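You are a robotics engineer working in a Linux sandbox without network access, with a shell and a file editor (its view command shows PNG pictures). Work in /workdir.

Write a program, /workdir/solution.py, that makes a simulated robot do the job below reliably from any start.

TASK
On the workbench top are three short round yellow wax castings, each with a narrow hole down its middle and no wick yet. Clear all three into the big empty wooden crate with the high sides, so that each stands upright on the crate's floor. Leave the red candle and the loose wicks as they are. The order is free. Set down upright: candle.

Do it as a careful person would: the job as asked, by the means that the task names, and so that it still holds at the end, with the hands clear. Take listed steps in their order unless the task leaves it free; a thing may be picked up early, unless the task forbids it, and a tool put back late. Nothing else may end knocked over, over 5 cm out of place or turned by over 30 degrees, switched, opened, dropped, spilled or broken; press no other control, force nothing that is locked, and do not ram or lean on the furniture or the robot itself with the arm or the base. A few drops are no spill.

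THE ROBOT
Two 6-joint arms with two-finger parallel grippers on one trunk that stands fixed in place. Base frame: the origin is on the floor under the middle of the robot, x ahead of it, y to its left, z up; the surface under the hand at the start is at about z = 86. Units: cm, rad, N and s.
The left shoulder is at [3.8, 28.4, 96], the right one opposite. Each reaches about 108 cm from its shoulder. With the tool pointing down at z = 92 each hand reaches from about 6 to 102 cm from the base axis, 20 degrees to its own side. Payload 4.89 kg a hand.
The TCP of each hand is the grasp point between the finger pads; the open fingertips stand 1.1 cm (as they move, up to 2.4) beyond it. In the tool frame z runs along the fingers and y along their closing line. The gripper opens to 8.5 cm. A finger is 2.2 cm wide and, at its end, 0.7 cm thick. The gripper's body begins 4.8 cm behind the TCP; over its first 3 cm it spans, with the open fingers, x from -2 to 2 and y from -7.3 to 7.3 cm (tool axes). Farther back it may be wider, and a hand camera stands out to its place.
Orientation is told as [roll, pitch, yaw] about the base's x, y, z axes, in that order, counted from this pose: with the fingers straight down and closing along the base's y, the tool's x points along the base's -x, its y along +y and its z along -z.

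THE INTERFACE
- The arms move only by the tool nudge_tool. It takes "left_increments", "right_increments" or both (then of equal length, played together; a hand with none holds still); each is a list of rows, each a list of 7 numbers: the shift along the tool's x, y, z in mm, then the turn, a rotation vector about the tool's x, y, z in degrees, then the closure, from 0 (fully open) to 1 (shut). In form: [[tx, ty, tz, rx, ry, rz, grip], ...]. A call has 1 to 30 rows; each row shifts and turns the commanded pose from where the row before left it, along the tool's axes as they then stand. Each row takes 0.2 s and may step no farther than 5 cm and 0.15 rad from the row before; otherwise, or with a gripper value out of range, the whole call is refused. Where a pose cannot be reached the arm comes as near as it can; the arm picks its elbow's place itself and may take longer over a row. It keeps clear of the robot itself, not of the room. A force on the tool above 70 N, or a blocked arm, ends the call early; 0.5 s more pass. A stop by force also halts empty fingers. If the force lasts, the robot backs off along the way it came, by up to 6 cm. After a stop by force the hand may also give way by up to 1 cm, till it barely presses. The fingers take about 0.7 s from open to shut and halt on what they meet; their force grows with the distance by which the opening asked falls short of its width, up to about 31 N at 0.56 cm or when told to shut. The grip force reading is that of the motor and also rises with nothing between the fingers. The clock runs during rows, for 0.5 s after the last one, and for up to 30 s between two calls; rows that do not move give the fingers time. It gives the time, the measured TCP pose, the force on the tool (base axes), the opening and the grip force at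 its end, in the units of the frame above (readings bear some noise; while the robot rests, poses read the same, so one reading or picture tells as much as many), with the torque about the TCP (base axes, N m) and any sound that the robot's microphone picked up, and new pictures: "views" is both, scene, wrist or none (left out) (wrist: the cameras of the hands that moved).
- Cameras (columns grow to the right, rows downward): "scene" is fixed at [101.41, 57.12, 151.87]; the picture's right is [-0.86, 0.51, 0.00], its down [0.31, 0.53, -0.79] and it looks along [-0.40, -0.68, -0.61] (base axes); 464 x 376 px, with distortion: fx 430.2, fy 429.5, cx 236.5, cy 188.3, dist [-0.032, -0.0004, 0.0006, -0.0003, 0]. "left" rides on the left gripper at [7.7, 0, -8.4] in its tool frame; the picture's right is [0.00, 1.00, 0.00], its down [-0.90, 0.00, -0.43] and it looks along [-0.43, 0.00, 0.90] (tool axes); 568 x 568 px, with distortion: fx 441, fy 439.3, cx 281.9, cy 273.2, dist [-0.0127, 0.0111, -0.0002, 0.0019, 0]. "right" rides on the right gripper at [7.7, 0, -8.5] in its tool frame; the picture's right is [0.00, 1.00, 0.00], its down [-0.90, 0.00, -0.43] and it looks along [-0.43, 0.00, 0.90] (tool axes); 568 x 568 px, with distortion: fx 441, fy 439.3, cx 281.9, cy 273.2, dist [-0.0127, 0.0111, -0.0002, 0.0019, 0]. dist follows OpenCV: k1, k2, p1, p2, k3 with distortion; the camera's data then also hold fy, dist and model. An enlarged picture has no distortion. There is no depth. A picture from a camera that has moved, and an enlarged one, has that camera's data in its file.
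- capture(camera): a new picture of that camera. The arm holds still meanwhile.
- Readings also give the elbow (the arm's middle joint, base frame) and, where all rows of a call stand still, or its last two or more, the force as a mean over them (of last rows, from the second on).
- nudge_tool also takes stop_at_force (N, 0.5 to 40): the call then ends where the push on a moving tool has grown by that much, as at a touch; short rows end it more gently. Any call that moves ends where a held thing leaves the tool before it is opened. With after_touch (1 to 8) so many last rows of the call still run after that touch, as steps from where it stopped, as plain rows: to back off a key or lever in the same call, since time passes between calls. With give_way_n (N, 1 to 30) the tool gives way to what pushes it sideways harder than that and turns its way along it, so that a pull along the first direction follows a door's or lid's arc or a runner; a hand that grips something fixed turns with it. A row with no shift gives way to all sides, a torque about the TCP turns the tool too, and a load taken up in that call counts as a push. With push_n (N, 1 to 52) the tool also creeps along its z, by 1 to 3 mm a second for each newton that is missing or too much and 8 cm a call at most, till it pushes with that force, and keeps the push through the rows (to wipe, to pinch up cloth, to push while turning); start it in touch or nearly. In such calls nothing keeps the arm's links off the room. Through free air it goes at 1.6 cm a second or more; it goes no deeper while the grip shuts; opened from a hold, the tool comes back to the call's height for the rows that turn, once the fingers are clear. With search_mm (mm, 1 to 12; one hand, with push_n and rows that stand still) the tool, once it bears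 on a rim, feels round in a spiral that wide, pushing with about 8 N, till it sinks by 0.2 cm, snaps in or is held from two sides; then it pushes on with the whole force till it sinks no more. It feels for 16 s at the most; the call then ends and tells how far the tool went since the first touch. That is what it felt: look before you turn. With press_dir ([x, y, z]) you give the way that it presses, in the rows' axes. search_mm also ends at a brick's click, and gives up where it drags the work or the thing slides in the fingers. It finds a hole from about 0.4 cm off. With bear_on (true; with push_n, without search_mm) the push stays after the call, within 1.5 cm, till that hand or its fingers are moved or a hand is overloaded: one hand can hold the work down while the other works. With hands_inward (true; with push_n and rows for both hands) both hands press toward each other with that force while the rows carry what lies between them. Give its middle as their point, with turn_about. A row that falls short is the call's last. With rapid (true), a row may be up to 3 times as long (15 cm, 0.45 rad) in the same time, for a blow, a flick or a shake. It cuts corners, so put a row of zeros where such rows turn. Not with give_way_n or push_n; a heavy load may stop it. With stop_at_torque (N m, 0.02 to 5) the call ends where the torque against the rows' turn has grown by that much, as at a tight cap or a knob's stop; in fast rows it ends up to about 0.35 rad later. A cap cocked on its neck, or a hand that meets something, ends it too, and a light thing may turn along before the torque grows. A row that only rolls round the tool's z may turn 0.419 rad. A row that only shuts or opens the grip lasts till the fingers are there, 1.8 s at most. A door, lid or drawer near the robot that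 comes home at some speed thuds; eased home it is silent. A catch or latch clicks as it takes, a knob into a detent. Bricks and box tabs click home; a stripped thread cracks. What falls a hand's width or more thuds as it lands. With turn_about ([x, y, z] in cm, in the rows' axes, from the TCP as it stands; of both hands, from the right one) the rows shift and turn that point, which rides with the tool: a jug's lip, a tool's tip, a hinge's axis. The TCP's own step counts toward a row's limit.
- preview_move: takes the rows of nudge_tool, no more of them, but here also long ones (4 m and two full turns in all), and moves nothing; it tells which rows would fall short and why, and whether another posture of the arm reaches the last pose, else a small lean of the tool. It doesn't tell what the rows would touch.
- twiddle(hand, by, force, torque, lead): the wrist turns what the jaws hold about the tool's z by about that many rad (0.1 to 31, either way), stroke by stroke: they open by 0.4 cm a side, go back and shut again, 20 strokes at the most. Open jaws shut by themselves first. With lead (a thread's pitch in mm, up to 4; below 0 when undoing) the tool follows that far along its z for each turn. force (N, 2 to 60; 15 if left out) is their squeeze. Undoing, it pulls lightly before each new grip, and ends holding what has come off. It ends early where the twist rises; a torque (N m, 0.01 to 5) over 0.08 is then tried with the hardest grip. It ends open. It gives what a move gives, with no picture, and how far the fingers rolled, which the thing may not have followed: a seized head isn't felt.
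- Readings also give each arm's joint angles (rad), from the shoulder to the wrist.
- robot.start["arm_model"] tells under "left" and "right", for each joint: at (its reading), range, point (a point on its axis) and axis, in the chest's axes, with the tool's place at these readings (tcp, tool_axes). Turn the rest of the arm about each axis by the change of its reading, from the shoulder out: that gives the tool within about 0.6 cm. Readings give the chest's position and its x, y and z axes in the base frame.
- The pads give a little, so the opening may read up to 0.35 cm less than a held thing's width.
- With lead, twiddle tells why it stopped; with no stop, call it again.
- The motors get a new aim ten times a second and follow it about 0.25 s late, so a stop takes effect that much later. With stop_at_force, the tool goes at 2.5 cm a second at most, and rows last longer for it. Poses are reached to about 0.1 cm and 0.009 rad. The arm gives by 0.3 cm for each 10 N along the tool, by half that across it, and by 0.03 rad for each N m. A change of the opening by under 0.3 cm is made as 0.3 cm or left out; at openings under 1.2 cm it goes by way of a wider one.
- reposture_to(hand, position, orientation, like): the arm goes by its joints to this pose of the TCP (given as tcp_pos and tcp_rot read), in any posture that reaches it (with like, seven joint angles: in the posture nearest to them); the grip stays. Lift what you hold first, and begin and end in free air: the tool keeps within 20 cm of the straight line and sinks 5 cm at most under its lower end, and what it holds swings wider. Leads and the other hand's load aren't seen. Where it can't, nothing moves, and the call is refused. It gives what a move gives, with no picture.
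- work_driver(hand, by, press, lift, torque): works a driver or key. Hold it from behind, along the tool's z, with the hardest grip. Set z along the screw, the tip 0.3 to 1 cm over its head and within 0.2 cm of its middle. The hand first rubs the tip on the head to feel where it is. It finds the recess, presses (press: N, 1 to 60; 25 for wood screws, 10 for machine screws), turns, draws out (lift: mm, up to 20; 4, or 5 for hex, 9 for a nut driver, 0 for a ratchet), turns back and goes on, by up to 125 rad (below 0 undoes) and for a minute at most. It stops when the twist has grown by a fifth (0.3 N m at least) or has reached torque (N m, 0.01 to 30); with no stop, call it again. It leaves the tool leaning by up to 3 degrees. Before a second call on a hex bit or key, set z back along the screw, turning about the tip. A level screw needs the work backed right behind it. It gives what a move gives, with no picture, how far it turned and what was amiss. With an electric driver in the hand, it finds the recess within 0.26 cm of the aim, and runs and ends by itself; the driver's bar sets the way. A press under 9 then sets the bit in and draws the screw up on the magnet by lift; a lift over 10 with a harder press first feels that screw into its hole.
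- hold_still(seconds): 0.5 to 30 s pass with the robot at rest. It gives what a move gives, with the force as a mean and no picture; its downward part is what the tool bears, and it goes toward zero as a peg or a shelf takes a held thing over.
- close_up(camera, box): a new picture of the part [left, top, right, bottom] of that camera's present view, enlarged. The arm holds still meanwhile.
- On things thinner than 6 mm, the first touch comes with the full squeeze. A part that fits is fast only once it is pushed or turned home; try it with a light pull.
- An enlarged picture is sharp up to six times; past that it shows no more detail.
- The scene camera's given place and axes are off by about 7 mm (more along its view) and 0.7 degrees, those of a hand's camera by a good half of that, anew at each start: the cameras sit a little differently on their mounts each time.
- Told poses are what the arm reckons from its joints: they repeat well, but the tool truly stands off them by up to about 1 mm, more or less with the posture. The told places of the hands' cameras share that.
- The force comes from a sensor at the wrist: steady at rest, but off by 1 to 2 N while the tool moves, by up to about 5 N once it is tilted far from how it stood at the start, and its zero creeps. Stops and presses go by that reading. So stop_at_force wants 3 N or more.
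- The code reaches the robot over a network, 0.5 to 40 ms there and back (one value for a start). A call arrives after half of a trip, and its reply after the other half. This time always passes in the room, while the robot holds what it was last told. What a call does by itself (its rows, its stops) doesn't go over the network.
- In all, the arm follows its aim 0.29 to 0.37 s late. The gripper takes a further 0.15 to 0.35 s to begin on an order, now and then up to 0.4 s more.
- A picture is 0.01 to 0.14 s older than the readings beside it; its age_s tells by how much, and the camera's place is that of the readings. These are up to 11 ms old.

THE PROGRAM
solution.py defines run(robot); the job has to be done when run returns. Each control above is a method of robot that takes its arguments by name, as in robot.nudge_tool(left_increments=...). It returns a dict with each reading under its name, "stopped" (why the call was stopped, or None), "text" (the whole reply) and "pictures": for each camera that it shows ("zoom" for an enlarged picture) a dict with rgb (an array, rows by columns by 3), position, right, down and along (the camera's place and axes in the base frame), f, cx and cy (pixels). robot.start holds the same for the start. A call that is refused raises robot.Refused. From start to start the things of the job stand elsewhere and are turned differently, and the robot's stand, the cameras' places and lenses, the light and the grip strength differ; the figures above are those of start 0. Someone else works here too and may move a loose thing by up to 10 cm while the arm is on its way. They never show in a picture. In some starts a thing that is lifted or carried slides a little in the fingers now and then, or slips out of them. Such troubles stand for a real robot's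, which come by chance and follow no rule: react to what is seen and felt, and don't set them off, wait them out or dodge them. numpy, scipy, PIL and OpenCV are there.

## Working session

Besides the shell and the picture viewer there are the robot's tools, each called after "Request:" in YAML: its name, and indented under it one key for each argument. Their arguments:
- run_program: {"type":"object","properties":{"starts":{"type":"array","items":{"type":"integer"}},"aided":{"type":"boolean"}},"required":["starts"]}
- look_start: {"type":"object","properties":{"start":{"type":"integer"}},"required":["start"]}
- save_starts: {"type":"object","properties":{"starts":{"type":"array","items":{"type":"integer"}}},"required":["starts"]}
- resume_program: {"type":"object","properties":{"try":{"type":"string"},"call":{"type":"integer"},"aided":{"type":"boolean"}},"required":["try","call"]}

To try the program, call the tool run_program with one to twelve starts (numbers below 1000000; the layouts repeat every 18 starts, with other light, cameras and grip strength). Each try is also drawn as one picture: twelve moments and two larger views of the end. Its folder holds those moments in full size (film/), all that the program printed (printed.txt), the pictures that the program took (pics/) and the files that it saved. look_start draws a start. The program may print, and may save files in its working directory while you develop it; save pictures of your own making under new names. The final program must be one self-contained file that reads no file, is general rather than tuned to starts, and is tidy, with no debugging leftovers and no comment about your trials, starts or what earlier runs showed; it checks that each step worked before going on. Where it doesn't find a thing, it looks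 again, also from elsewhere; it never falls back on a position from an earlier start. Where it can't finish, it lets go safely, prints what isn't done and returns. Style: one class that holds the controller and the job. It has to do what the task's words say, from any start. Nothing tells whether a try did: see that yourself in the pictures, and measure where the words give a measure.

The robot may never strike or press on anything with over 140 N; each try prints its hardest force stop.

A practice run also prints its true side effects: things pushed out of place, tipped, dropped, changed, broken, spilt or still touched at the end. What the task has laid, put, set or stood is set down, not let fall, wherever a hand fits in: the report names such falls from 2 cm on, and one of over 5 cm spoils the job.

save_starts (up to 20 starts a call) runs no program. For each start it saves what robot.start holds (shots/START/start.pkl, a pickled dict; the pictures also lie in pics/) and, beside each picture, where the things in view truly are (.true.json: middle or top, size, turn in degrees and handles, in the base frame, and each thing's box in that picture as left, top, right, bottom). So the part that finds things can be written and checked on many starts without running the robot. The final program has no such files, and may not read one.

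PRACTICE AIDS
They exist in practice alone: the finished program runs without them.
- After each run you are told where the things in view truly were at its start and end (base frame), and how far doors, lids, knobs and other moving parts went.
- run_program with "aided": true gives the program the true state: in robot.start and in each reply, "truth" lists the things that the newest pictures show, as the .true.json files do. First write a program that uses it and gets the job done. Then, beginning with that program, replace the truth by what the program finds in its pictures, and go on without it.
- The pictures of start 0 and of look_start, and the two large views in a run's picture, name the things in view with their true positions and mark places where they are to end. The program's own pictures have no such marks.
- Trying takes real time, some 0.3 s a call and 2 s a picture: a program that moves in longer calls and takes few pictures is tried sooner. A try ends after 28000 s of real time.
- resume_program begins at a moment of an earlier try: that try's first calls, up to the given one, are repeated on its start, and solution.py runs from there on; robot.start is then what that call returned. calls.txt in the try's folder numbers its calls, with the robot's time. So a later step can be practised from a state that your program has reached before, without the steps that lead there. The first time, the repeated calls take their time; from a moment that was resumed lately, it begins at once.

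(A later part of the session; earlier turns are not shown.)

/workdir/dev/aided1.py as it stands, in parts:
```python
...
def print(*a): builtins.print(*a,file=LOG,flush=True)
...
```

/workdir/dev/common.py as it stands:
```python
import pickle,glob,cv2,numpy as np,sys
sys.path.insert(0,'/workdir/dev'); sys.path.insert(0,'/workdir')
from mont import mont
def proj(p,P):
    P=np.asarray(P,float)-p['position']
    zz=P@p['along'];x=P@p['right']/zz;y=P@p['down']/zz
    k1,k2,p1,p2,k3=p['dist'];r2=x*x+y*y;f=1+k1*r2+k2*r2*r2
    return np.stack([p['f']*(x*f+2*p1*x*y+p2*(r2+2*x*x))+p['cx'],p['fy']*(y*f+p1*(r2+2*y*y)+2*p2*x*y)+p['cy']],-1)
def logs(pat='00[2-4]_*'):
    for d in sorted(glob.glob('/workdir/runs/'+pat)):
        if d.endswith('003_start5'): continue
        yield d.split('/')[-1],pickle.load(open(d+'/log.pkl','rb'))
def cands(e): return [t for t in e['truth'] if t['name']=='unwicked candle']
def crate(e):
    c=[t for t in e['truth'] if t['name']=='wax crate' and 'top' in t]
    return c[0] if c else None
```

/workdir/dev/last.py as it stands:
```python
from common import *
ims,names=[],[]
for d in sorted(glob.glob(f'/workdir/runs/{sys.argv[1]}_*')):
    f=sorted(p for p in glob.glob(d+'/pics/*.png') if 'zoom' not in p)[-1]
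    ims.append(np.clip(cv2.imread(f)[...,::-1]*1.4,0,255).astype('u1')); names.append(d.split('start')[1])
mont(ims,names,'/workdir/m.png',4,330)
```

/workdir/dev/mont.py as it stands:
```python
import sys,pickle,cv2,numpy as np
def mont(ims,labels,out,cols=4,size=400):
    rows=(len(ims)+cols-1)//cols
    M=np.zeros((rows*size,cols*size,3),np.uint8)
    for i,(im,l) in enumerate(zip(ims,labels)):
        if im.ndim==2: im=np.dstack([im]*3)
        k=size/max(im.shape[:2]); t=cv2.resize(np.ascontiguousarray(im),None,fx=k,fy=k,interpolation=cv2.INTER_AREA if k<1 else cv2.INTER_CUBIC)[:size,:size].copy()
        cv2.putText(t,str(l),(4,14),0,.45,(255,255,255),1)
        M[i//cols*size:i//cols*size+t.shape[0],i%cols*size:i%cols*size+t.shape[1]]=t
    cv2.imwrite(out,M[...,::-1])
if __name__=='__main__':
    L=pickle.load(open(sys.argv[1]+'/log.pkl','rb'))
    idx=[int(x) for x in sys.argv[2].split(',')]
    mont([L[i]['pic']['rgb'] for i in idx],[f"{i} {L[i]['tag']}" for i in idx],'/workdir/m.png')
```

View /workdir/m.png

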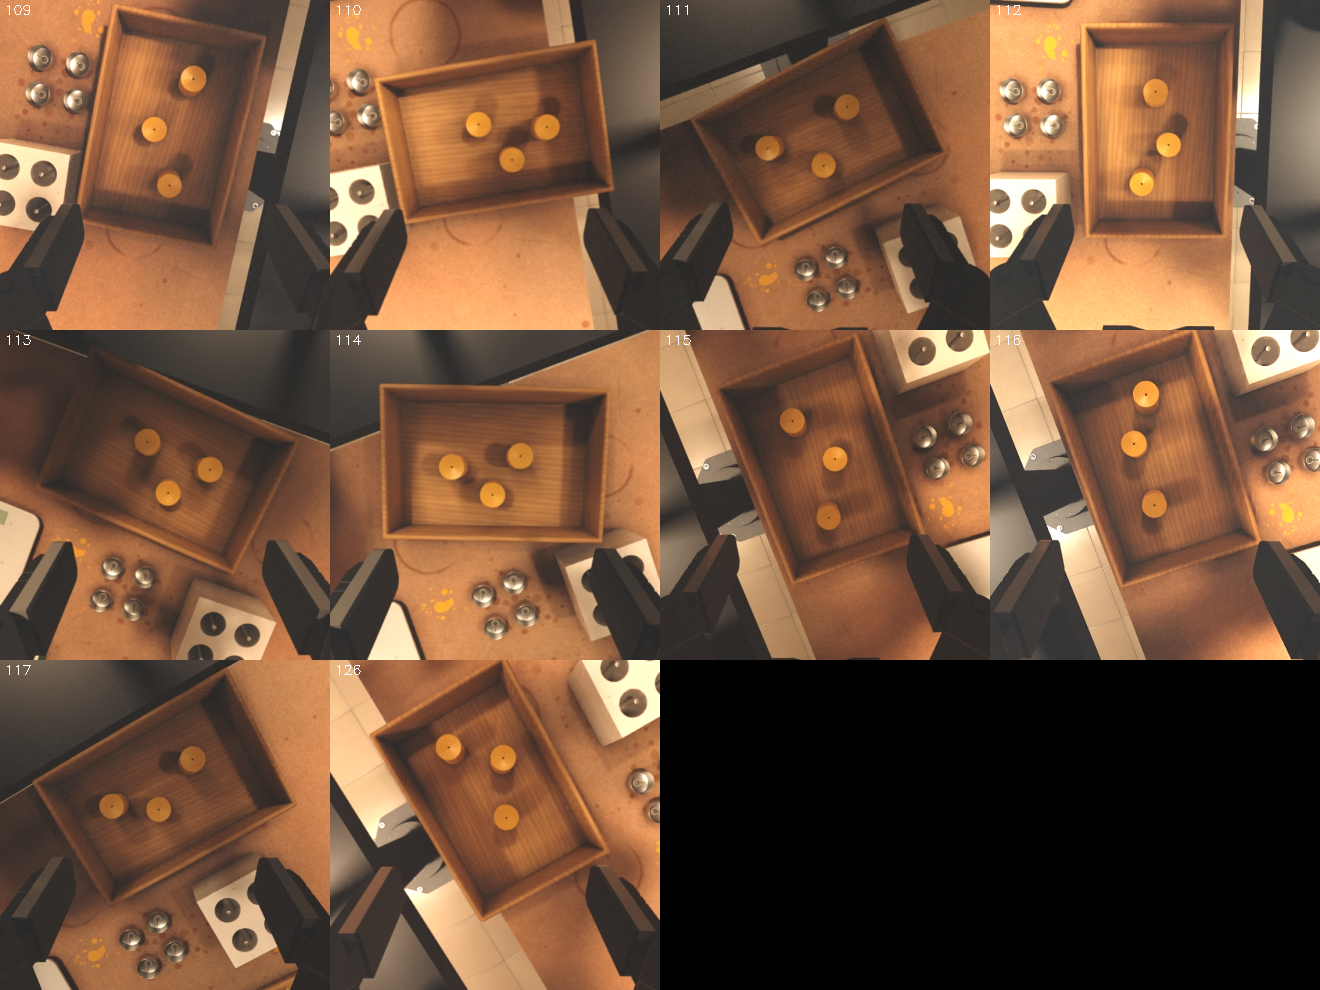

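View /workdir/runs/022_start111/film.png

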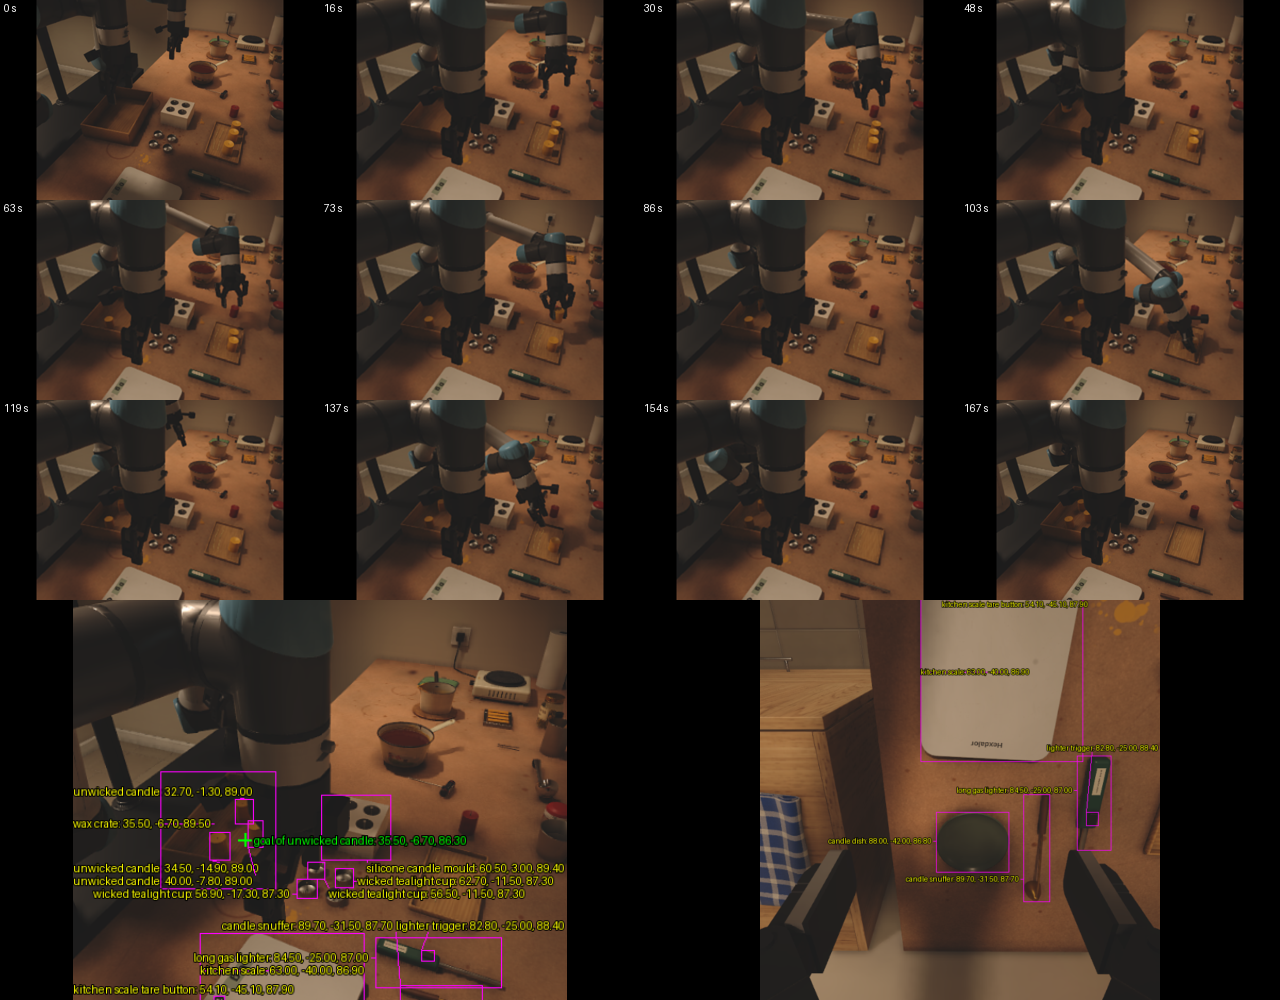

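Request:
run_program:
  starts: [118,119,120,121,122,123,124,125,138,142,143,144]

```text
start 118: the program ran to its end; ended at 109 s after 71 calls; force stops 0; side effects: none; picture: runs/023_start118/film.png
truly, at the start (base frame, cm): unwicked candle middle [90.7, 8.6, 89.0], turned -92.0 degrees; wax crate top [41.9, -17.9, 86.3], turned -91.0 degrees; unwicked candle middle [91.4, 2.4, 89.0], turned -59.0 degrees; unwicked candle middle [92.7, -4.8, 89.0], turned -157.0 degrees; wicked tealight cup middle [61.9, -12.3, 87.3], turned -90.0 degrees; wax crate middle [41.9, -17.9, 89.5], turned -91.0 degrees; wicked tealight cup middle [68.1, -12.3, 87.3], turned -90.0 degrees; wicked tealight cup middle [61.5, -6.5, 87.3], turned -90.0 degrees; wicked tealight cup middle [67.7, -6.5, 87.3], turned -90.0 degrees; kitchen scale middle [68.0, -35.0, 86.9], turned -93.0 degrees; kitchen scale tare button middle [59.1, -40.1, 87.9], slid to -0.0 (shut 0.0, open 0.2); nail middle [62.7, 5.2, 90.2], turned -90.0 degrees; nail middle [62.7, 10.8, 90.2], turned -90.0 degrees; nail middle [68.3, 5.2, 90.2], turned -90.0 degrees; second mould cavity middle [62.7, 5.2, 87.1], slid to -0.0 (shut 0.0, open 0.0); nail middle [68.3, 10.8, 90.2], turned -90.0 degrees
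truly, at the end (base frame, cm): unwicked candle middle [40.2, -21.9, 89.0], turned -111.0 degrees; wax crate top [41.9, -17.9, 86.3], turned -91.0 degrees; unwicked candle middle [40.4, -11.8, 89.0], turned -111.0 degrees; unwicked candle middle [46.3, -18.1, 89.0], turned 75.0 degrees; wax crate middle [41.9, -17.9, 89.5], turned -91.0 degrees; kitchen scale tare button middle [59.1, -40.1, 87.9], slid to -0.0 (shut 0.0, open 0.2); kitchen scale middle [68.0, -35.0, 86.9], turned -93.0 degrees; wicked tealight cup middle [61.9, -12.3, 87.3], turned -90.0 degrees; wicked tealight cup middle [61.5, -6.5, 87.3], turned -90.0 degrees; nail middle [62.7, 5.2, 90.2], turned -90.0 degrees; wicked tealight cup middle [68.1, -12.3, 87.3], turned -90.0 degrees; wicked tealight cup middle [67.7, -6.5, 87.3], turned -90.0 degrees; candle dish middle [93.0, -37.0, 86.8], turned -90.0 degrees; silicone candle mould middle [65.5, 8.0, 89.4], turned -90.0 degrees; long gas lighter middle [89.5, -20.0, 87.0], turned -90.0 degrees; lighter trigger middle [87.8, -20.0, 88.4], slid to -0.0 (shut 0.0, open 0.5)
truly, parts that move: kitchen scale tare button slides from 0 (shut) to 2 (open) mm: -0 at the start, -0 to -0 on the way, -0 at the end; second mould cavity slides from 0 (shut) to 0 (open) mm: -0 at the start, -0 to -0 on the way, -0 at the end; first mould cavity slides from 0 (shut) to 0 (open) mm: -0 at the start, -0 to -0 on the way, -0 at the end; lighter trigger slides from 0 (shut) to 5 (open) mm: -0 at the start, -0 to -0 on the way, -0 at the end; fourth mould cavity slides from 0 (shut) to 0 (open) mm: -0 at the start, -0 to -0 on the way, -0 at the end; third mould cavity slides from 0 (shut) to 0 (open) mm: -0 at the start, -0 to -0 on the way, -0 at the end; dial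 turns from 0 (shut) to 355 (open) degrees: 0 at the start, 0 to 0 on the way, 0 at the end
All three castings stand upright in the crate.

start 119: the program ran to its end; ended at 103 s after 66 calls; force stops 0; side effects: none; picture: runs/023_start119/film.png
truly, at the start (base frame, cm): unwicked candle middle [86.8, 3.0, 89.0], turned -90.0 degrees; wax crate top [39.8, -5.6, 86.3], turned 91.0 degrees; unwicked candle middle [86.4, -2.6, 89.0], turned -59.0 degrees; unwicked candle middle [87.4, -10.2, 89.0], turned 161.0 degrees; kitchen scale middle [63.0, -40.0, 86.9], turned -93.0 degrees; kitchen scale tare button middle [54.1, -45.1, 87.9], slid to -0.0 (shut 0.0, open 0.2); wicked tealight cup middle [56.9, -17.3, 87.3], turned -90.0 degrees; wicked tealight cup middle [63.1, -17.3, 87.3], turned -90.0 degrees; nail middle [57.7, 5.8, 90.2], turned -90.0 degrees; wicked tealight cup middle [56.5, -11.5, 87.3], turned -90.0 degrees; nail middle [63.3, 5.8, 90.2], turned -90.0 degrees; wicked tealight cup middle [62.7, -11.5, 87.3], turned -90.0 degrees; long gas lighter middle [84.5, -25.0, 87.0], turned -90.0 degrees; silicone candle mould middle [60.5, 3.0, 89.4], turned -90.0 degrees; nail middle [57.7, 0.2, 90.2], turned -90.0 degrees; lighter trigger middle [82.8, -25.0, 88.4], slid to -0.0 (shut 0.0, open 0.5)
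truly, at the end (base frame, cm): unwicked candle middle [37.9, -7.6, 89.0], turned -40.0 degrees; wax crate top [39.8, -5.6, 86.3], turned 91.0 degrees; unwicked candle middle [37.6, 2.4, 89.0], turned -9.0 degrees; unwicked candle middle [41.9, -13.6, 89.0], turned -139.0 degrees; enamel saucepan middle [65.6, 49.5, 90.4], turned 52.0 degrees; wax crate middle [39.8, -5.6, 89.5], turned 91.0 degrees; probe thermometer middle [72.5, 32.8, 86.6], turned 167.0 degrees; nail middle [57.7, 0.2, 90.2], turned -90.0 degrees; battery cap middle [77.1, 28.2, 87.0], turned 167.0 degrees; wicked tealight cup middle [56.5, -11.5, 87.3], turned -90.0 degrees; nail middle [57.7, 5.8, 90.2], turned -90.0 degrees; wicked tealight cup middle [56.9, -17.3, 87.3], turned -90.0 degrees; second mould cavity middle [57.7, 0.2, 87.1], slid to -0.0 (shut 0.0, open 0.0); nail middle [63.3, 0.2, 90.2], turned -90.0 degrees; silicone candle mould middle [60.5, 3.0, 89.4], turned -90.0 degrees; wicked tealight cup middle [62.7, -11.5, 87.3], turned -90.0 degrees
truly, parts that move: kitchen scale tare button slides from 0 (shut) to 2 (open) mm: -0 at the start, -0 to -0 on the way, -0 at the end; lighter trigger slides from 0 (shut) to 5 (open) mm: -0 at the start, -0 to -0 on the way, -0 at the end; second mould cavity slides from 0 (shut) to 0 (open) mm: -0 at the start, -0 to -0 on the way, -0 at the end; first mould cavity slides from 0 (shut) to 0 (open) mm: -0 at the start, -0 to -0 on the way, -0 at the end; fourth mould cavity slides from 0 (shut) to 0 (open) mm: -0 at the start, -0 to -0 on the way, -0 at the end; third mould cavity slides from 0 (shut) to 0 (open) mm: -0 at the start, -0 to -0 on the way, -0 at the end
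All three castings stand upright in the crate.

start 120: the program ran to its end; ended at 112 s after 69 calls; force stops 0; side effects: none; picture: runs/023_start120/film.png
truly, at the start (base frame, cm): unwicked candle middle [91.8, 13.0, 89.0], turned -90.0 degrees; wax crate top [41.8, 0.6, 86.3], turned 88.0 degrees; unwicked candle middle [91.4, 7.4, 89.0], turned -59.0 degrees; unwicked candle middle [92.8, -2.0, 89.0], turned -81.0 degrees; wicked tealight cup middle [61.9, -7.3, 87.3], turned -90.0 degrees; kitchen scale tare button middle [59.1, -35.0, 87.9], slid to -0.0 (shut 0.0, open 0.2); wicked tealight cup middle [61.5, -1.5, 87.3], turned -90.0 degrees; wicked tealight cup middle [68.1, -7.3, 87.3], turned -90.0 degrees; wax crate middle [41.8, 0.6, 89.5], turned 88.0 degrees; kitchen scale middle [68.0, -30.0, 86.9], turned -93.0 degrees; nail middle [62.7, 15.8, 90.2], turned -90.0 degrees; wicked tealight cup middle [67.7, -1.5, 87.3], turned -90.0 degrees; nail middle [62.7, 10.2, 90.2], turned -90.0 degrees; silicone candle mould middle [65.5, 13.0, 89.4], turned -90.0 degrees; nail middle [68.3, 15.8, 90.2], turned -90.0 degrees; nail middle [68.3, 10.2, 90.2], turned -90.0 degrees
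truly, at the end (base frame, cm): unwicked candle middle [39.9, -7.6, 89.0], turned -131.0 degrees; wax crate top [41.8, 0.6, 86.3], turned 87.0 degrees; unwicked candle middle [40.3, 2.3, 89.0], turned -118.0 degrees; unwicked candle middle [44.5, 8.1, 89.0], turned -132.0 degrees; wax crate middle [41.8, 0.6, 89.5], turned 87.0 degrees; kitchen scale tare button middle [59.1, -35.0, 87.9], slid to -0.0 (shut 0.0, open 0.2); kitchen scale middle [68.0, -30.0, 86.9], turned -93.0 degrees; nail middle [62.7, 10.2, 90.2], turned -90.0 degrees; nail middle [62.7, 15.8, 90.2], turned -90.0 degrees; wicked tealight cup middle [61.5, -1.5, 87.3], turned -90.0 degrees; silicone candle mould middle [65.5, 13.0, 89.4], turned -90.0 degrees; nail middle [68.3, 10.2, 90.2], turned -90.0 degrees; wicked tealight cup middle [61.9, -7.3, 87.3], turned -90.0 degrees; wicked tealight cup middle [67.7, -1.5, 87.3], turned -90.0 degrees; candle dish middle [93.0, -32.0, 86.8], turned -90.0 degrees; wicked tealight cup middle [68.1, -7.3, 87.3], turned -90.0 degrees
truly, parts that move: kitchen scale tare button slides from 0 (shut) to 2 (open) mm: -0 at the start, -0 to -0 on the way, -0 at the end; lighter trigger slides from 0 (shut) to 5 (open) mm: -0 at the start, -0 to -0 on the way, -0 at the end; second mould cavity slides from 0 (shut) to 0 (open) mm: -0 at the start, -0 to -0 on the way, -0 at the end; fourth mould cavity slides from 0 (shut) to 0 (open) mm: -0 at the start, -0 to -0 on the way, -0 at the end; first mould cavity slides from 0 (shut) to 0 (open) mm: -0 at the start, -0 to -0 on the way, -0 at the end; third mould cavity slides from 0 (shut) to 0 (open) mm: -0 at the start, -0 to -0 on the way, -0 at the end; dial turns from 0 (shut) to 355 (open) degrees: 0 at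 the start, 0 to 0 on the way, 0 at the end
All three castings stand upright in the crate.

start 121: the program ran to its end; ended at 123 s after 79 calls; force stops 0; side effects: none; picture: runs/023_start121/film.png
truly, at the start (base frame, cm): unwicked candle middle [91.8, 18.0, 89.0], turned -90.0 degrees; wax crate top [44.0, 5.0, 86.3], turned -90.0 degrees; unwicked candle middle [91.4, 12.4, 89.0], turned -59.0 degrees; unwicked candle middle [90.6, 3.8, 89.0], turned -33.0 degrees; nail middle [62.7, 20.8, 90.2], turned -90.0 degrees; nail middle [62.7, 15.2, 90.2], turned -90.0 degrees; nail middle [68.3, 20.8, 90.2], turned -90.0 degrees; silicone candle mould middle [65.5, 18.0, 89.4], turned -90.0 degrees; nail middle [68.3, 15.2, 90.2], turned -90.0 degrees; wax crate middle [44.0, 5.0, 89.5], turned -90.0 degrees; kitchen scale tare button middle [59.1, -30.1, 87.9], slid to -0.0 (shut 0.0, open 0.2); kitchen scale middle [68.0, -25.0, 86.9], turned -93.0 degrees; wicked tealight cup middle [61.5, 3.5, 87.3], turned -90.0 degrees; wicked tealight cup middle [61.9, -2.3, 87.3], turned -90.0 degrees; wicked tealight cup middle [67.7, 3.5, 87.3], turned -90.0 degrees; wicked tealight cup middle [68.1, -2.3, 87.3], turned -90.0 degrees
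truly, at the end (base frame, cm): unwicked candle middle [41.9, -3.1, 89.0], turned -131.0 degrees; wax crate top [44.0, 5.0, 86.3], turned -90.0 degrees; unwicked candle middle [46.1, 2.9, 89.0], turned -70.0 degrees; unwicked candle middle [42.0, 11.0, 89.0], turned -54.0 degrees; wax crate middle [44.0, 5.0, 89.5], turned -90.0 degrees; kitchen scale tare button middle [59.1, -30.1, 87.9], slid to -0.0 (shut 0.0, open 0.2); nail middle [62.7, 15.2, 90.2], turned -90.0 degrees; kitchen scale middle [68.0, -25.0, 86.9], turned -93.0 degrees; nail middle [62.7, 20.8, 90.2], turned -90.0 degrees; wicked tealight cup middle [61.5, 3.5, 87.3], turned -90.0 degrees; second mould cavity middle [62.7, 15.2, 87.1], slid to -0.0 (shut 0.0, open 0.0); silicone candle mould middle [65.5, 18.0, 89.4], turned -90.0 degrees; nail middle [68.3, 15.2, 90.2], turned -90.0 degrees; first mould cavity middle [62.7, 20.8, 87.1], slid to -0.0 (shut 0.0, open 0.0); wicked tealight cup middle [61.9, -2.3, 87.3], turned -90.0 degrees; wicked tealight cup middle [67.7, 3.5, 87.3], turned -90.0 degrees
truly, parts that move: kitchen scale tare button slides from 0 (shut) to 2 (open) mm: -0 at the start, -0 to -0 on the way, -0 at the end; lighter trigger slides from 0 (shut) to 5 (open) mm: -0 at the start, -0 to -0 on the way, -0 at the end; second mould cavity slides from 0 (shut) to 0 (open) mm: -0 at the start, -0 to -0 on the way, -0 at the end; fourth mould cavity slides from 0 (shut) to 0 (open) mm: -0 at the start, -0 to -0 on the way, -0 at the end; first mould cavity slides from 0 (shut) to 0 (open) mm: -0 at the start, -0 to -0 on the way, -0 at the end; third mould cavity slides from 0 (shut) to 0 (open) mm: -0 at the start, -0 to -0 on the way, -0 at the end; thermometer on-off key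 slides from 0 (shut) to 1 (open) mm: -0 at the start, -0 to -0 on the way, -0 at the end; dial turns from 0 (shut) to 355 (open) degrees: 0 at the start, 0 to 0 on the way, 0 at the end
All three castings stand upright in the crate.

start 122: the program ran to its end; ended at 199 s after 126 calls; force stops 0; side effects: none; picture: runs/023_start122/film.png
truly, at the start (base frame, cm): unwicked candle middle [86.8, 3.0, 89.0], turned -90.0 degrees; wax crate top [36.2, -4.8, 86.3], turned 79.0 degrees; unwicked candle middle [86.4, -2.6, 89.0], turned -59.0 degrees; unwicked candle middle [86.0, -8.2, 89.0], turned -28.0 degrees; wicked tealight cup middle [56.9, -17.3, 87.3], turned -90.0 degrees; nail middle [57.7, 5.8, 90.2], turned -90.0 degrees; nail middle [63.3, 5.8, 90.2], turned -90.0 degrees; wicked tealight cup middle [56.5, -11.5, 87.3], turned -90.0 degrees; wicked tealight cup middle [63.1, -17.3, 87.3], turned -90.0 degrees; nail middle [57.7, 0.2, 90.2], turned -90.0 degrees; wicked tealight cup middle [62.7, -11.5, 87.3], turned -90.0 degrees; silicone candle mould middle [60.5, 3.0, 89.4], turned -90.0 degrees; first mould cavity middle [57.7, 5.8, 87.1], slid to -0.0 (shut 0.0, open 0.0); nail middle [63.3, 0.2, 90.2], turned -90.0 degrees; third mould cavity middle [63.3, 5.8, 87.1], slid to -0.0 (shut 0.0, open 0.0); kitchen scale middle [63.0, -40.0, 86.9], turned -93.0 degrees
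truly, at the end (base frame, cm): unwicked candle middle [32.6, -12.6, 89.0], turned -153.0 degrees; wax crate top [36.2, -4.8, 86.3], turned 79.0 degrees; unwicked candle middle [34.6, -2.7, 89.0], turned -89.0 degrees; unwicked candle middle [39.5, 2.7, 89.0], turned -57.0 degrees; wax crate middle [36.2, -4.8, 89.5], turned 79.0 degrees; kitchen scale middle [63.0, -40.0, 86.9], turned -93.0 degrees; kitchen scale tare button middle [54.1, -45.1, 87.9], slid to -0.0 (shut 0.0, open 0.2); nail middle [57.7, 0.2, 90.2], turned -90.0 degrees; nail middle [57.7, 5.8, 90.2], turned -90.0 degrees; candle dish middle [88.0, -42.0, 86.8], turned -90.0 degrees; lighter trigger middle [82.8, -25.0, 88.4], slid to -0.0 (shut 0.0, open 0.5); second mould cavity middle [57.7, 0.2, 87.1], slid to -0.0 (shut 0.0, open 0.0); silicone candle mould middle [60.5, 3.0, 89.4], turned -90.0 degrees; long gas lighter middle [84.5, -25.0, 87.0], turned -90.0 degrees; nail middle [63.3, 0.2, 90.2], turned -90.0 degrees; nail middle [63.3, 5.8, 90.2], turned -90.0 degrees
truly, parts that move: first mould cavity slides from 0 (shut) to 0 (open) mm: -0 at the start, -0 to -0 on the way, -0 at the end; third mould cavity slides from 0 (shut) to 0 (open) mm: -0 at the start, -0 to -0 on the way, -0 at the end; kitchen scale tare button slides from 0 (shut) to 2 (open) mm: -0 at the start, -0 to -0 on the way, -0 at the end; second mould cavity slides from 0 (shut) to 0 (open) mm: -0 at the start, -0 to -0 on the way, -0 at the end; lighter trigger slides from 0 (shut) to 5 (open) mm: -0 at the start, -0 to -0 on the way, -0 at the end; fourth mould cavity slides from 0 (shut) to 0 (open) mm: -0 at the start, -0 to -0 on the way, -0 at the end
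Looking again: the casting slipped out of the fingers.
All three castings stand upright in the crate.

start 123: the program ran to its end; ended at 119 s after 73 calls; force stops 0; side effects: none; picture: runs/023_start123/film.png
truly, at the start (base frame, cm): unwicked candle middle [91.8, 13.0, 89.0], turned -90.0 degrees; wax crate top [43.9, 16.5, 86.3], turned -97.0 degrees; unwicked candle middle [91.4, 7.4, 89.0], turned -59.0 degrees; unwicked candle middle [91.0, 1.8, 89.0], turned -28.0 degrees; nail middle [62.7, 15.8, 90.2], turned -90.0 degrees; wax crate middle [43.9, 16.5, 89.5], turned -97.0 degrees; nail middle [68.3, 15.8, 90.2], turned -90.0 degrees; nail middle [62.7, 10.2, 90.2], turned -90.0 degrees; silicone candle mould middle [65.5, 13.0, 89.4], turned -90.0 degrees; enamel saucepan middle [70.6, 59.5, 90.4], turned 52.0 degrees; wicked tealight cup middle [61.9, -7.3, 87.3], turned -90.0 degrees; nail middle [68.3, 10.2, 90.2], turned -90.0 degrees; wicked tealight cup middle [61.5, -1.5, 87.3], turned -90.0 degrees; kitchen scale tare button middle [59.1, -35.0, 87.9], slid to -0.0 (shut 0.0, open 0.2); wicked tealight cup middle [68.1, -7.3, 87.3], turned -90.0 degrees; battery cap middle [82.1, 38.2, 87.0], turned 167.0 degrees
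truly, at the end (base frame, cm): unwicked candle middle [41.1, 8.6, 89.0], turned -130.0 degrees; wax crate top [43.9, 16.5, 86.3], turned -97.0 degrees; unwicked candle middle [43.3, 24.4, 89.0], turned -100.0 degrees; unwicked candle middle [46.2, 16.1, 89.0], turned -58.0 degrees; wax crate middle [43.9, 16.5, 89.5], turned -97.0 degrees; kitchen scale tare button middle [59.1, -35.0, 87.9], slid to -0.0 (shut 0.0, open 0.2); kitchen scale middle [68.0, -30.0, 86.9], turned -93.0 degrees; nail middle [62.7, 15.8, 90.2], turned -90.0 degrees; nail middle [62.7, 10.2, 90.2], turned -90.0 degrees; first mould cavity middle [62.7, 15.8, 87.1], slid to -0.0 (shut 0.0, open 0.0); silicone candle mould middle [65.5, 13.0, 89.4], turned -90.0 degrees; nail middle [68.3, 15.8, 90.2], turned -90.0 degrees; second mould cavity middle [62.7, 10.2, 87.1], slid to -0.0 (shut 0.0, open 0.0); nail middle [68.3, 10.2, 90.2], turned -90.0 degrees; third mould cavity middle [68.3, 15.8, 87.1], slid to -0.0 (shut 0.0, open 0.0); candle dish middle [93.0, -32.0, 86.8], turned -90.0 degrees
truly, parts that move: kitchen scale tare button slides from 0 (shut) to 2 (open) mm: -0 at the start, -0 to -0 on the way, -0 at the end; first mould cavity slides from 0 (shut) to 0 (open) mm: -0 at the start, -0 to -0 on the way, -0 at the end; second mould cavity slides from 0 (shut) to 0 (open) mm: -0 at the start, -0 to -0 on the way, -0 at the end; third mould cavity slides from 0 (shut) to 0 (open) mm: -0 at the start, -0 to -0 on the way, -0 at the end; fourth mould cavity slides from 0 (shut) to 0 (open) mm: -0 at the start, -0 to -0 on the way, -0 at the end; lighter trigger slides from 0 (shut) to 5 (open) mm: -0 at the start, -0 to -0 on the way, -0 at the end
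All three castings stand upright in the crate.

start 124: the program ran to its end; ended at 114 s after 77 calls; force stops 0; side effects: none; picture: runs/023_start124/film.png
truly, at the start (base frame, cm): unwicked candle middle [86.8, -2.0, 89.0], turned -90.0 degrees; unwicked candle middle [86.4, -7.6, 89.0], turned -59.0 degrees; unwicked candle middle [87.3, -15.7, 89.0], turned -94.0 degrees; kitchen scale middle [63.0, -45.0, 86.9], turned -93.0 degrees; kitchen scale tare button middle [54.1, -50.1, 87.9], slid to -0.0 (shut 0.0, open 0.2); nail middle [57.7, 0.8, 90.2], turned -90.0 degrees; nail middle [63.3, 0.8, 90.2], turned -90.0 degrees; wicked tealight cup middle [63.1, -22.3, 87.3], turned -90.0 degrees; long gas lighter middle [84.5, -30.0, 87.0], turned -90.0 degrees; wicked tealight cup middle [56.9, -22.3, 87.3], turned -90.0 degrees; lighter trigger middle [82.8, -30.0, 88.4], slid to -0.0 (shut 0.0, open 0.5); first mould cavity middle [57.7, 0.8, 87.1], slid to -0.0 (shut 0.0, open 0.0); silicone candle mould middle [60.5, -2.0, 89.4], turned -90.0 degrees; nail middle [57.7, -4.8, 90.2], turned -90.0 degrees; nail middle [63.3, -4.8, 90.2], turned -90.0 degrees; candle dish middle [88.0, -47.0, 86.8], turned -90.0 degrees
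truly, at the end (base frame, cm): unwicked candle middle [33.2, -17.2, 89.0], turned -133.0 degrees; unwicked candle middle [37.8, -24.8, 89.0], turned -93.0 degrees; unwicked candle middle [36.8, -8.5, 89.0], turned -116.0 degrees; wax crate middle [34.9, -17.0, 89.5], turned 94.0 degrees; kitchen scale middle [63.0, -45.0, 86.9], turned -93.0 degrees; kitchen scale tare button middle [54.1, -50.1, 87.9], slid to -0.0 (shut 0.0, open 0.2); lighter trigger middle [82.8, -30.0, 88.4], slid to -0.0 (shut 0.0, open 0.5); long gas lighter middle [84.5, -30.0, 87.0], turned -90.0 degrees; nail middle [57.7, -4.8, 90.2], turned -90.0 degrees; candle dish middle [88.0, -47.0, 86.8], turned -90.0 degrees; wicked tealight cup middle [63.1, -22.3, 87.3], turned -90.0 degrees; candle snuffer middle [89.7, -36.5, 87.7], turned -90.0 degrees; wicked tealight cup middle [56.5, -16.5, 87.3], turned -90.0 degrees; wicked tealight cup middle [56.9, -22.3, 87.3], turned -90.0 degrees; silicone candle mould middle [60.5, -2.0, 89.4], turned -90.0 degrees; nail middle [63.3, -4.8, 90.2], turned -90.0 degrees
truly, parts that move: kitchen scale tare button slides from 0 (shut) to 2 (open) mm: -0 at the start, -0 to -0 on the way, -0 at the end; lighter trigger slides from 0 (shut) to 5 (open) mm: -0 at the start, -0 to -0 on the way, -0 at the end; first mould cavity slides from 0 (shut) to 0 (open) mm: -0 at the start, -0 to -0 on the way, -0 at the end; second mould cavity slides from 0 (shut) to 0 (open) mm: -0 at the start, -0 to -0 on the way, -0 at the end; fourth mould cavity slides from 0 (shut) to 0 (open) mm: -0 at the start, -0 to -0 on the way, -0 at the end; third mould cavity slides from 0 (shut) to 0 (open) mm: -0 at the start, -0 to -0 on the way, -0 at the end; thermometer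 on-off key slides from 0 (shut) to 1 (open) mm: -0 at the start, -0 to -0 on the way, -0 at the end; thermometer unit key slides from 0 (shut) to 1 (open) mm: -0 at the start, -0 to -0 on the way, -0 at the end
All three castings stand upright in the crate.

start 125: the program ran to its end; ended at 205 s after 126 calls; force stops 0; side effects: none; picture: runs/023_start125/film.png
truly, at the start (base frame, cm): unwicked candle middle [86.8, 18.0, 89.0], turned -90.0 degrees; wax crate top [35.9, 14.5, 86.3], turned -84.0 degrees; unwicked candle middle [86.4, 12.4, 89.0], turned -59.0 degrees; unwicked candle middle [86.0, 6.8, 89.0], turned -28.0 degrees; kitchen scale tare button middle [54.1, -30.0, 87.9], slid to -0.0 (shut 0.0, open 0.2); kitchen scale middle [63.0, -25.0, 86.9], turned -93.0 degrees; wicked tealight cup middle [56.9, -2.3, 87.3], turned -90.0 degrees; wicked tealight cup middle [63.1, -2.3, 87.3], turned -90.0 degrees; wicked tealight cup middle [56.5, 3.5, 87.3], turned -90.0 degrees; nail middle [57.7, 20.8, 90.2], turned -90.0 degrees; wicked tealight cup middle [62.7, 3.5, 87.3], turned -90.0 degrees; nail middle [63.3, 20.8, 90.2], turned -90.0 degrees; silicone candle mould middle [60.5, 18.0, 89.4], turned -90.0 degrees; nail middle [57.7, 15.2, 90.2], turned -90.0 degrees; first mould cavity middle [57.7, 20.8, 87.1], slid to -0.0 (shut 0.0, open 0.0); nail middle [63.3, 15.2, 90.2], turned -90.0 degrees
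truly, at the end (base frame, cm): unwicked candle middle [35.1, 6.0, 89.0], turned -152.0 degrees; wax crate top [35.9, 14.5, 86.3], turned -84.0 degrees; unwicked candle middle [40.5, 13.3, 89.0], turned 45.0 degrees; unwicked candle middle [33.1, 19.8, 89.0], turned -126.0 degrees; wax crate middle [35.9, 14.5, 89.5], turned -84.0 degrees; nail middle [57.7, 15.2, 90.2], turned -90.0 degrees; nail middle [57.7, 20.8, 90.2], turned -90.0 degrees; kitchen scale tare button middle [54.1, -30.0, 87.9], slid to -0.0 (shut 0.0, open 0.2); kitchen scale middle [63.0, -25.0, 86.9], turned -93.0 degrees; silicone candle mould middle [60.5, 18.0, 89.4], turned -90.0 degrees; second mould cavity middle [57.7, 15.2, 87.1], slid to -0.0 (shut 0.0, open 0.0); nail middle [63.3, 15.2, 90.2], turned -90.0 degrees; first mould cavity middle [57.7, 20.8, 87.1], slid to -0.0 (shut 0.0, open 0.0); wicked tealight cup middle [56.5, 3.5, 87.3], turned -90.0 degrees; nail middle [63.3, 20.8, 90.2], turned -90.0 degrees; wicked tealight cup middle [56.9, -2.3, 87.3], turned -90.0 degrees
truly, parts that move: kitchen scale tare button slides from 0 (shut) to 2 (open) mm: -0 at the start, -0 to -0 on the way, -0 at the end; first mould cavity slides from 0 (shut) to 0 (open) mm: -0 at the start, -0 to -0 on the way, -0 at the end; second mould cavity slides from 0 (shut) to 0 (open) mm: -0 at the start, -0 to -0 on the way, -0 at the end; lighter trigger slides from 0 (shut) to 5 (open) mm: -0 at the start, -0 to -0 on the way, -0 at the end; fourth mould cavity slides from 0 (shut) to 0 (open) mm: -0 at the start, -0 to -0 on the way, -0 at the end; third mould cavity slides from 0 (shut) to 0 (open) mm: -0 at the start, -0 to -0 on the way, -0 at the end; dial turns from 0 (shut) to 355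 (open) degrees: 0 at the start, 0 to 0 on the way, 0 at the end; thermometer on-off key slides from 0 (shut) to 1 (open) mm: -0 at the start, -0 to -0 on the way, -0 at the end
Looking again: the casting slipped out of the fingers.
All three castings stand upright in the crate.

start 138: the program ran to its end; ended at 120 s after 75 calls; force stops 0; side effects: none; picture: runs/023_start138/film.png
truly, at the start (base frame, cm): unwicked candle middle [91.8, 13.0, 89.0], turned -90.0 degrees; wax crate top [41.8, 0.6, 86.3], turned 88.0 degrees; unwicked candle middle [91.4, 7.4, 89.0], turned -59.0 degrees; unwicked candle middle [92.8, -2.0, 89.0], turned -81.0 degrees; wicked tealight cup middle [61.9, -7.3, 87.3], turned -90.0 degrees; nail middle [62.7, 15.8, 90.2], turned -90.0 degrees; kitchen scale tare button middle [59.1, -35.0, 87.9], slid to -0.0 (shut 0.0, open 0.2); wicked tealight cup middle [61.5, -1.5, 87.3], turned -90.0 degrees; wicked tealight cup middle [68.1, -7.3, 87.3], turned -90.0 degrees; wax crate middle [41.8, 0.6, 89.5], turned 88.0 degrees; kitchen scale middle [68.0, -30.0, 86.9], turned -93.0 degrees; nail middle [62.7, 10.2, 90.2], turned -90.0 degrees; wicked tealight cup middle [67.7, -1.5, 87.3], turned -90.0 degrees; nail middle [68.3, 15.8, 90.2], turned -90.0 degrees; silicone candle mould middle [65.5, 13.0, 89.4], turned -90.0 degrees; nail middle [68.3, 10.2, 90.2], turned -90.0 degrees
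truly, at the end (base frame, cm): unwicked candle middle [39.5, -7.6, 89.0], turned -132.0 degrees; wax crate top [41.8, 0.6, 86.3], turned 87.0 degrees; unwicked candle middle [40.0, 2.5, 89.0], turned -109.0 degrees; unwicked candle middle [44.4, 8.3, 89.0], turned -112.0 degrees; wax crate middle [41.8, 0.6, 89.5], turned 87.0 degrees; kitchen scale tare button middle [59.1, -35.0, 87.9], slid to -0.0 (shut 0.0, open 0.2); kitchen scale middle [68.0, -30.0, 86.9], turned -93.0 degrees; nail middle [62.7, 10.2, 90.2], turned -90.0 degrees; wicked tealight cup middle [61.5, -1.5, 87.3], turned -90.0 degrees; second mould cavity middle [62.7, 10.2, 87.1], slid to -0.0 (shut 0.0, open 0.0); silicone candle mould middle [65.5, 13.0, 89.4], turned -90.0 degrees; wicked tealight cup middle [61.9, -7.3, 87.3], turned -90.0 degrees; candle dish middle [93.0, -32.0, 86.8], turned -90.0 degrees; wicked tealight cup middle [67.7, -1.5, 87.3], turned -90.0 degrees; wicked tealight cup middle [68.1, -7.3, 87.3], turned -90.0 degrees
truly, parts that move: kitchen scale tare button slides from 0 (shut) to 2 (open) mm: -0 at the start, -0 to -0 on the way, -0 at the end; lighter trigger slides from 0 (shut) to 5 (open) mm: -0 at the start, -0 to -0 on the way, -0 at the end; second mould cavity slides from 0 (shut) to 0 (open) mm: -0 at the start, -0 to -0 on the way, -0 at the end; fourth mould cavity slides from 0 (shut) to 0 (open) mm: -0 at the start, -0 to -0 on the way, -0 at the end; first mould cavity slides from 0 (shut) to 0 (open) mm: -0 at the start, -0 to -0 on the way, -0 at the end; third mould cavity slides from 0 (shut) to 0 (open) mm: -0 at the start, -0 to -0 on the way, -0 at the end; thermometer on-off key slides from 0 (shut) to 1 (open) mm: -0 at the start,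 -0 to -0 on the way, -0 at the end; thermometer unit key slides from 0 (shut) to 1 (open) mm: -0 at the start, -0 to -0 on the way, -0 at the end
All three castings stand upright in the crate.

start 142: the program ran to its end; ended at 116 s after 78 calls; force stops 0; side effects: none; picture: runs/023_start142/film.png
truly, at the start (base frame, cm): unwicked candle middle [86.8, -2.0, 89.0], turned -90.0 degrees; wax crate top [34.9, -17.0, 86.3], turned 94.0 degrees; unwicked candle middle [86.4, -7.6, 89.0], turned -59.0 degrees; unwicked candle middle [87.3, -15.7, 89.0], turned -94.0 degrees; kitchen scale middle [63.0, -45.0, 86.9], turned -93.0 degrees; kitchen scale tare button middle [54.1, -50.0, 87.9], slid to -0.0 (shut 0.0, open 0.2); wicked tealight cup middle [56.9, -22.3, 87.3], turned -90.0 degrees; nail middle [57.7, 0.8, 90.2], turned -90.0 degrees; wicked tealight cup middle [63.1, -22.3, 87.3], turned -90.0 degrees; nail middle [63.3, 0.8, 90.2], turned -90.0 degrees; wicked tealight cup middle [56.5, -16.5, 87.3], turned -90.0 degrees; wicked tealight cup middle [62.7, -16.5, 87.3], turned -90.0 degrees; first mould cavity middle [57.7, 0.8, 87.1], slid to -0.0 (shut 0.0, open 0.0); silicone candle mould middle [60.5, -2.0, 89.4], turned -90.0 degrees; nail middle [57.7, -4.8, 90.2], turned -90.0 degrees; nail middle [63.3, -4.8, 90.2], turned -90.0 degrees
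truly, at the end (base frame, cm): unwicked candle middle [32.8, -17.2, 89.0], turned -131.0 degrees; wax crate top [34.9, -17.0, 86.3], turned 94.0 degrees; unwicked candle middle [37.5, -24.9, 89.0], turned -92.0 degrees; unwicked candle middle [36.1, -8.0, 89.0], turned 67.0 degrees; wax crate middle [34.9, -17.0, 89.5], turned 94.0 degrees; kitchen scale middle [63.0, -45.0, 86.9], turned -93.0 degrees; kitchen scale tare button middle [54.1, -50.0, 87.9], slid to -0.0 (shut 0.0, open 0.2); lighter trigger middle [82.8, -30.0, 88.4], slid to -0.0 (shut 0.0, open 0.5); long gas lighter middle [84.5, -30.0, 87.0], turned -90.0 degrees; nail middle [57.7, -4.8, 90.2], turned -90.0 degrees; candle dish middle [88.0, -47.0, 86.8], turned -90.0 degrees; nail middle [57.7, 0.8, 90.2], turned -90.0 degrees; wicked tealight cup middle [63.1, -22.3, 87.3], turned -90.0 degrees; wicked tealight cup middle [56.5, -16.5, 87.3], turned -90.0 degrees; candle snuffer middle [89.7, -36.5, 87.7], turned -90.0 degrees; wicked tealight cup middle [56.9, -22.3, 87.3], turned -90.0 degrees
truly, parts that move: kitchen scale tare button slides from 0 (shut) to 2 (open) mm: -0 at the start, -0 to -0 on the way, -0 at the end; first mould cavity slides from 0 (shut) to 0 (open) mm: -0 at the start, -0 to -0 on the way, -0 at the end; lighter trigger slides from 0 (shut) to 5 (open) mm: -0 at the start, -0 to -0 on the way, -0 at the end; second mould cavity slides from 0 (shut) to 0 (open) mm: -0 at the start, -0 to -0 on the way, -0 at the end; fourth mould cavity slides from 0 (shut) to 0 (open) mm: -0 at the start, -0 to -0 on the way, -0 at the end; third mould cavity slides from 0 (shut) to 0 (open) mm: -0 at the start, -0 to -0 on the way, -0 at the end; thermometer on-off key slides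 from 0 (shut) to 1 (open) mm: -0 at the start, -0 to -0 on the way, -0 at the end
All three castings stand upright in the crate.

start 143: the program ran to its end; ended at 207 s after 133 calls; force stops 0; side effects: none; picture: runs/023_start143/film.png
truly, at the start (base frame, cm): unwicked candle middle [86.8, 18.0, 89.0], turned -90.0 degrees; wax crate top [35.9, 14.5, 86.3], turned -84.0 degrees; unwicked candle middle [86.4, 12.4, 89.0], turned -59.0 degrees; unwicked candle middle [86.0, 6.8, 89.0], turned -28.0 degrees; enamel saucepan middle [65.6, 64.5, 90.4], turned 52.0 degrees; wicked tealight cup middle [56.9, -2.3, 87.3], turned -90.0 degrees; nail middle [57.7, 20.8, 90.2], turned -90.0 degrees; nail middle [63.3, 20.8, 90.2], turned -90.0 degrees; wicked tealight cup middle [56.5, 3.5, 87.3], turned -90.0 degrees; battery cap middle [77.1, 43.2, 87.0], turned 167.0 degrees; wicked tealight cup middle [63.1, -2.3, 87.3], turned -90.0 degrees; probe thermometer middle [72.5, 47.8, 86.6], turned 167.0 degrees; first mould cavity middle [57.7, 20.8, 87.1], slid to -0.0 (shut 0.0, open 0.0); silicone candle mould middle [60.5, 18.0, 89.4], turned -90.0 degrees; wicked tealight cup middle [62.7, 3.5, 87.3], turned -90.0 degrees; third mould cavity middle [63.3, 20.8, 87.1], slid to -0.0 (shut 0.0, open 0.0)
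truly, at the end (base frame, cm): unwicked candle middle [39.7, 17.0, 89.0], turned -80.0 degrees; wax crate top [35.9, 14.5, 86.3], turned -84.0 degrees; unwicked candle middle [34.4, 10.2, 89.0], turned -9.0 degrees; unwicked candle middle [33.1, 22.3, 89.0], turned 66.0 degrees; wax crate middle [35.9, 14.5, 89.5], turned -84.0 degrees; nail middle [57.7, 15.2, 90.2], turned -90.0 degrees; kitchen scale tare button middle [54.1, -30.1, 87.9], slid to -0.0 (shut 0.0, open 0.2); nail middle [57.7, 20.8, 90.2], turned -90.0 degrees; kitchen scale middle [63.0, -25.0, 86.9], turned -93.0 degrees; second mould cavity middle [57.7, 15.2, 87.1], slid to -0.0 (shut 0.0, open 0.0); silicone candle mould middle [60.5, 18.0, 89.4], turned -90.0 degrees; wicked tealight cup middle [56.5, 3.5, 87.3], turned -90.0 degrees; nail middle [63.3, 15.2, 90.2], turned -90.0 degrees; first mould cavity middle [57.7, 20.8, 87.1], slid to -0.0 (shut 0.0, open 0.0); nail middle [63.3, 20.8, 90.2], turned -90.0 degrees; wicked tealight cup middle [56.9, -2.3, 87.3], turned -90.0 degrees
truly, parts that move: first mould cavity slides from 0 (shut) to 0 (open) mm: -0 at the start, -0 to -0 on the way, -0 at the end; third mould cavity slides from 0 (shut) to 0 (open) mm: -0 at the start, -0 to -0 on the way, -0 at the end; kitchen scale tare button slides from 0 (shut) to 2 (open) mm: -0 at the start, -0 to -0 on the way, -0 at the end; second mould cavity slides from 0 (shut) to 0 (open) mm: -0 at the start, -0 to -0 on the way, -0 at the end; lighter trigger slides from 0 (shut) to 5 (open) mm: -0 at the start, -0 to -0 on the way, -0 at the end; fourth mould cavity slides from 0 (shut) to 0 (open) mm: -0 at the start, -0 to -0 on the way, -0 at the end; thermometer on-off key slides from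 0 (shut) to 1 (open) mm: -0 at the start, -0 to -0 on the way, -0 at the end; thermometer unit key slides from 0 (shut) to 1 (open) mm: -0 at the start, -0 to -0 on the way, -0 at the end
Looking again: not all castings were seen standing in the crate.
All three castings stand upright in the crate.

start 144: the program ran to its end; ended at 106 s after 69 calls; force stops 0; side effects: none; picture: runs/023_start144/film.png
truly, at the start (base frame, cm): unwicked candle middle [96.8, 8.0, 89.0], turned -90.0 degrees; wax crate top [44.3, 4.1, 86.3], turned 90.0 degrees; unwicked candle middle [96.4, 2.4, 89.0], turned -59.0 degrees; unwicked candle middle [95.4, -4.9, 89.0], turned -18.0 degrees; nail middle [67.7, 10.8, 90.2], turned -90.0 degrees; wax crate middle [44.3, 4.1, 89.5], turned 90.0 degrees; nail middle [73.3, 10.8, 90.2], turned -90.0 degrees; silicone candle mould middle [70.5, 8.0, 89.4], turned -90.0 degrees; wicked tealight cup middle [66.9, -12.3, 87.3], turned -90.0 degrees; wicked tealight cup middle [66.5, -6.5, 87.3], turned -90.0 degrees; enamel saucepan middle [75.6, 54.5, 90.4], turned 52.0 degrees; wicked tealight cup middle [73.1, -12.3, 87.3], turned -90.0 degrees; wicked tealight cup middle [72.7, -6.5, 87.3], turned -90.0 degrees; battery cap middle [87.1, 33.2, 87.0], turned 167.0 degrees
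truly, at the end (base frame, cm): unwicked candle middle [48.4, 8.3, 89.0], turned -70.0 degrees; wax crate top [44.3, 4.1, 86.3], turned 90.0 degrees; unwicked candle middle [44.5, 0.2, 89.0], turned -49.0 degrees; unwicked candle middle [42.4, 13.3, 89.0], turned 41.0 degrees; enamel saucepan middle [75.6, 54.5, 90.4], turned 52.0 degrees; wax crate middle [44.3, 4.1, 89.5], turned 90.0 degrees; probe thermometer middle [82.5, 37.8, 86.6], turned 167.0 degrees; battery cap middle [87.1, 33.2, 87.0], turned 167.0 degrees; nail middle [67.7, 5.2, 90.2], turned -90.0 degrees; nail middle [67.7, 10.8, 90.2], turned -90.0 degrees; wicked tealight cup middle [66.5, -6.5, 87.3], turned -90.0 degrees; second mould cavity middle [67.7, 5.2, 87.1], slid to -0.0 (shut 0.0, open 0.0); silicone candle mould middle [70.5, 8.0, 89.4], turned -90.0 degrees; first mould cavity middle [67.7, 10.8, 87.1], slid to -0.0 (shut 0.0, open 0.0); nail middle [73.3, 5.2, 90.2], turned -90.0 degrees; wicked tealight cup middle [66.9, -12.3, 87.3], turned -90.0 degrees
truly, parts that move: lighter trigger slides from 0 (shut) to 5 (open) mm: -0 at the start, -0 to -0 on the way, -0 at the end; kitchen scale tare button slides from 0 (shut) to 2 (open) mm: -0 at the start, -0 to -0 on the way, -0 at the end; second mould cavity slides from 0 (shut) to 0 (open) mm: -0 at the start, -0 to -0 on the way, -0 at the end; fourth mould cavity slides from 0 (shut) to 0 (open) mm: -0 at the start, -0 to -0 on the way, -0 at the end; first mould cavity slides from 0 (shut) to 0 (open) mm: -0 at the start, -0 to -0 on the way, -0 at the end; third mould cavity slides from 0 (shut) to 0 (open) mm: -0 at the start, -0 to -0 on the way, -0 at the end; dial turns from 0 (shut) to 355 (open) degrees: 0 at the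 start, 0 to 0 on the way, 0 at the end
All three castings stand upright in the crate.
```

```bash
cd /workdir/dev; python3 last.py 023; cp ../m.png ../m_last.png; python3 - <<'E'
from common import *
F=sorted(p for p in glob.glob('/workdir/runs/023_start143/pics/*.png') if 'scene' not in p)[2:]
print(len(F))
ims=[np.clip(cv2.imread(f)[...,::-1]*1.4,0,255).astype('u1') for f in F]
mont(ims,[f'{i} '+f.split('/')[-1][:5] for i,f in enumerate(F)],'/workdir/m.png',10,170)
E
```

```text
50
```

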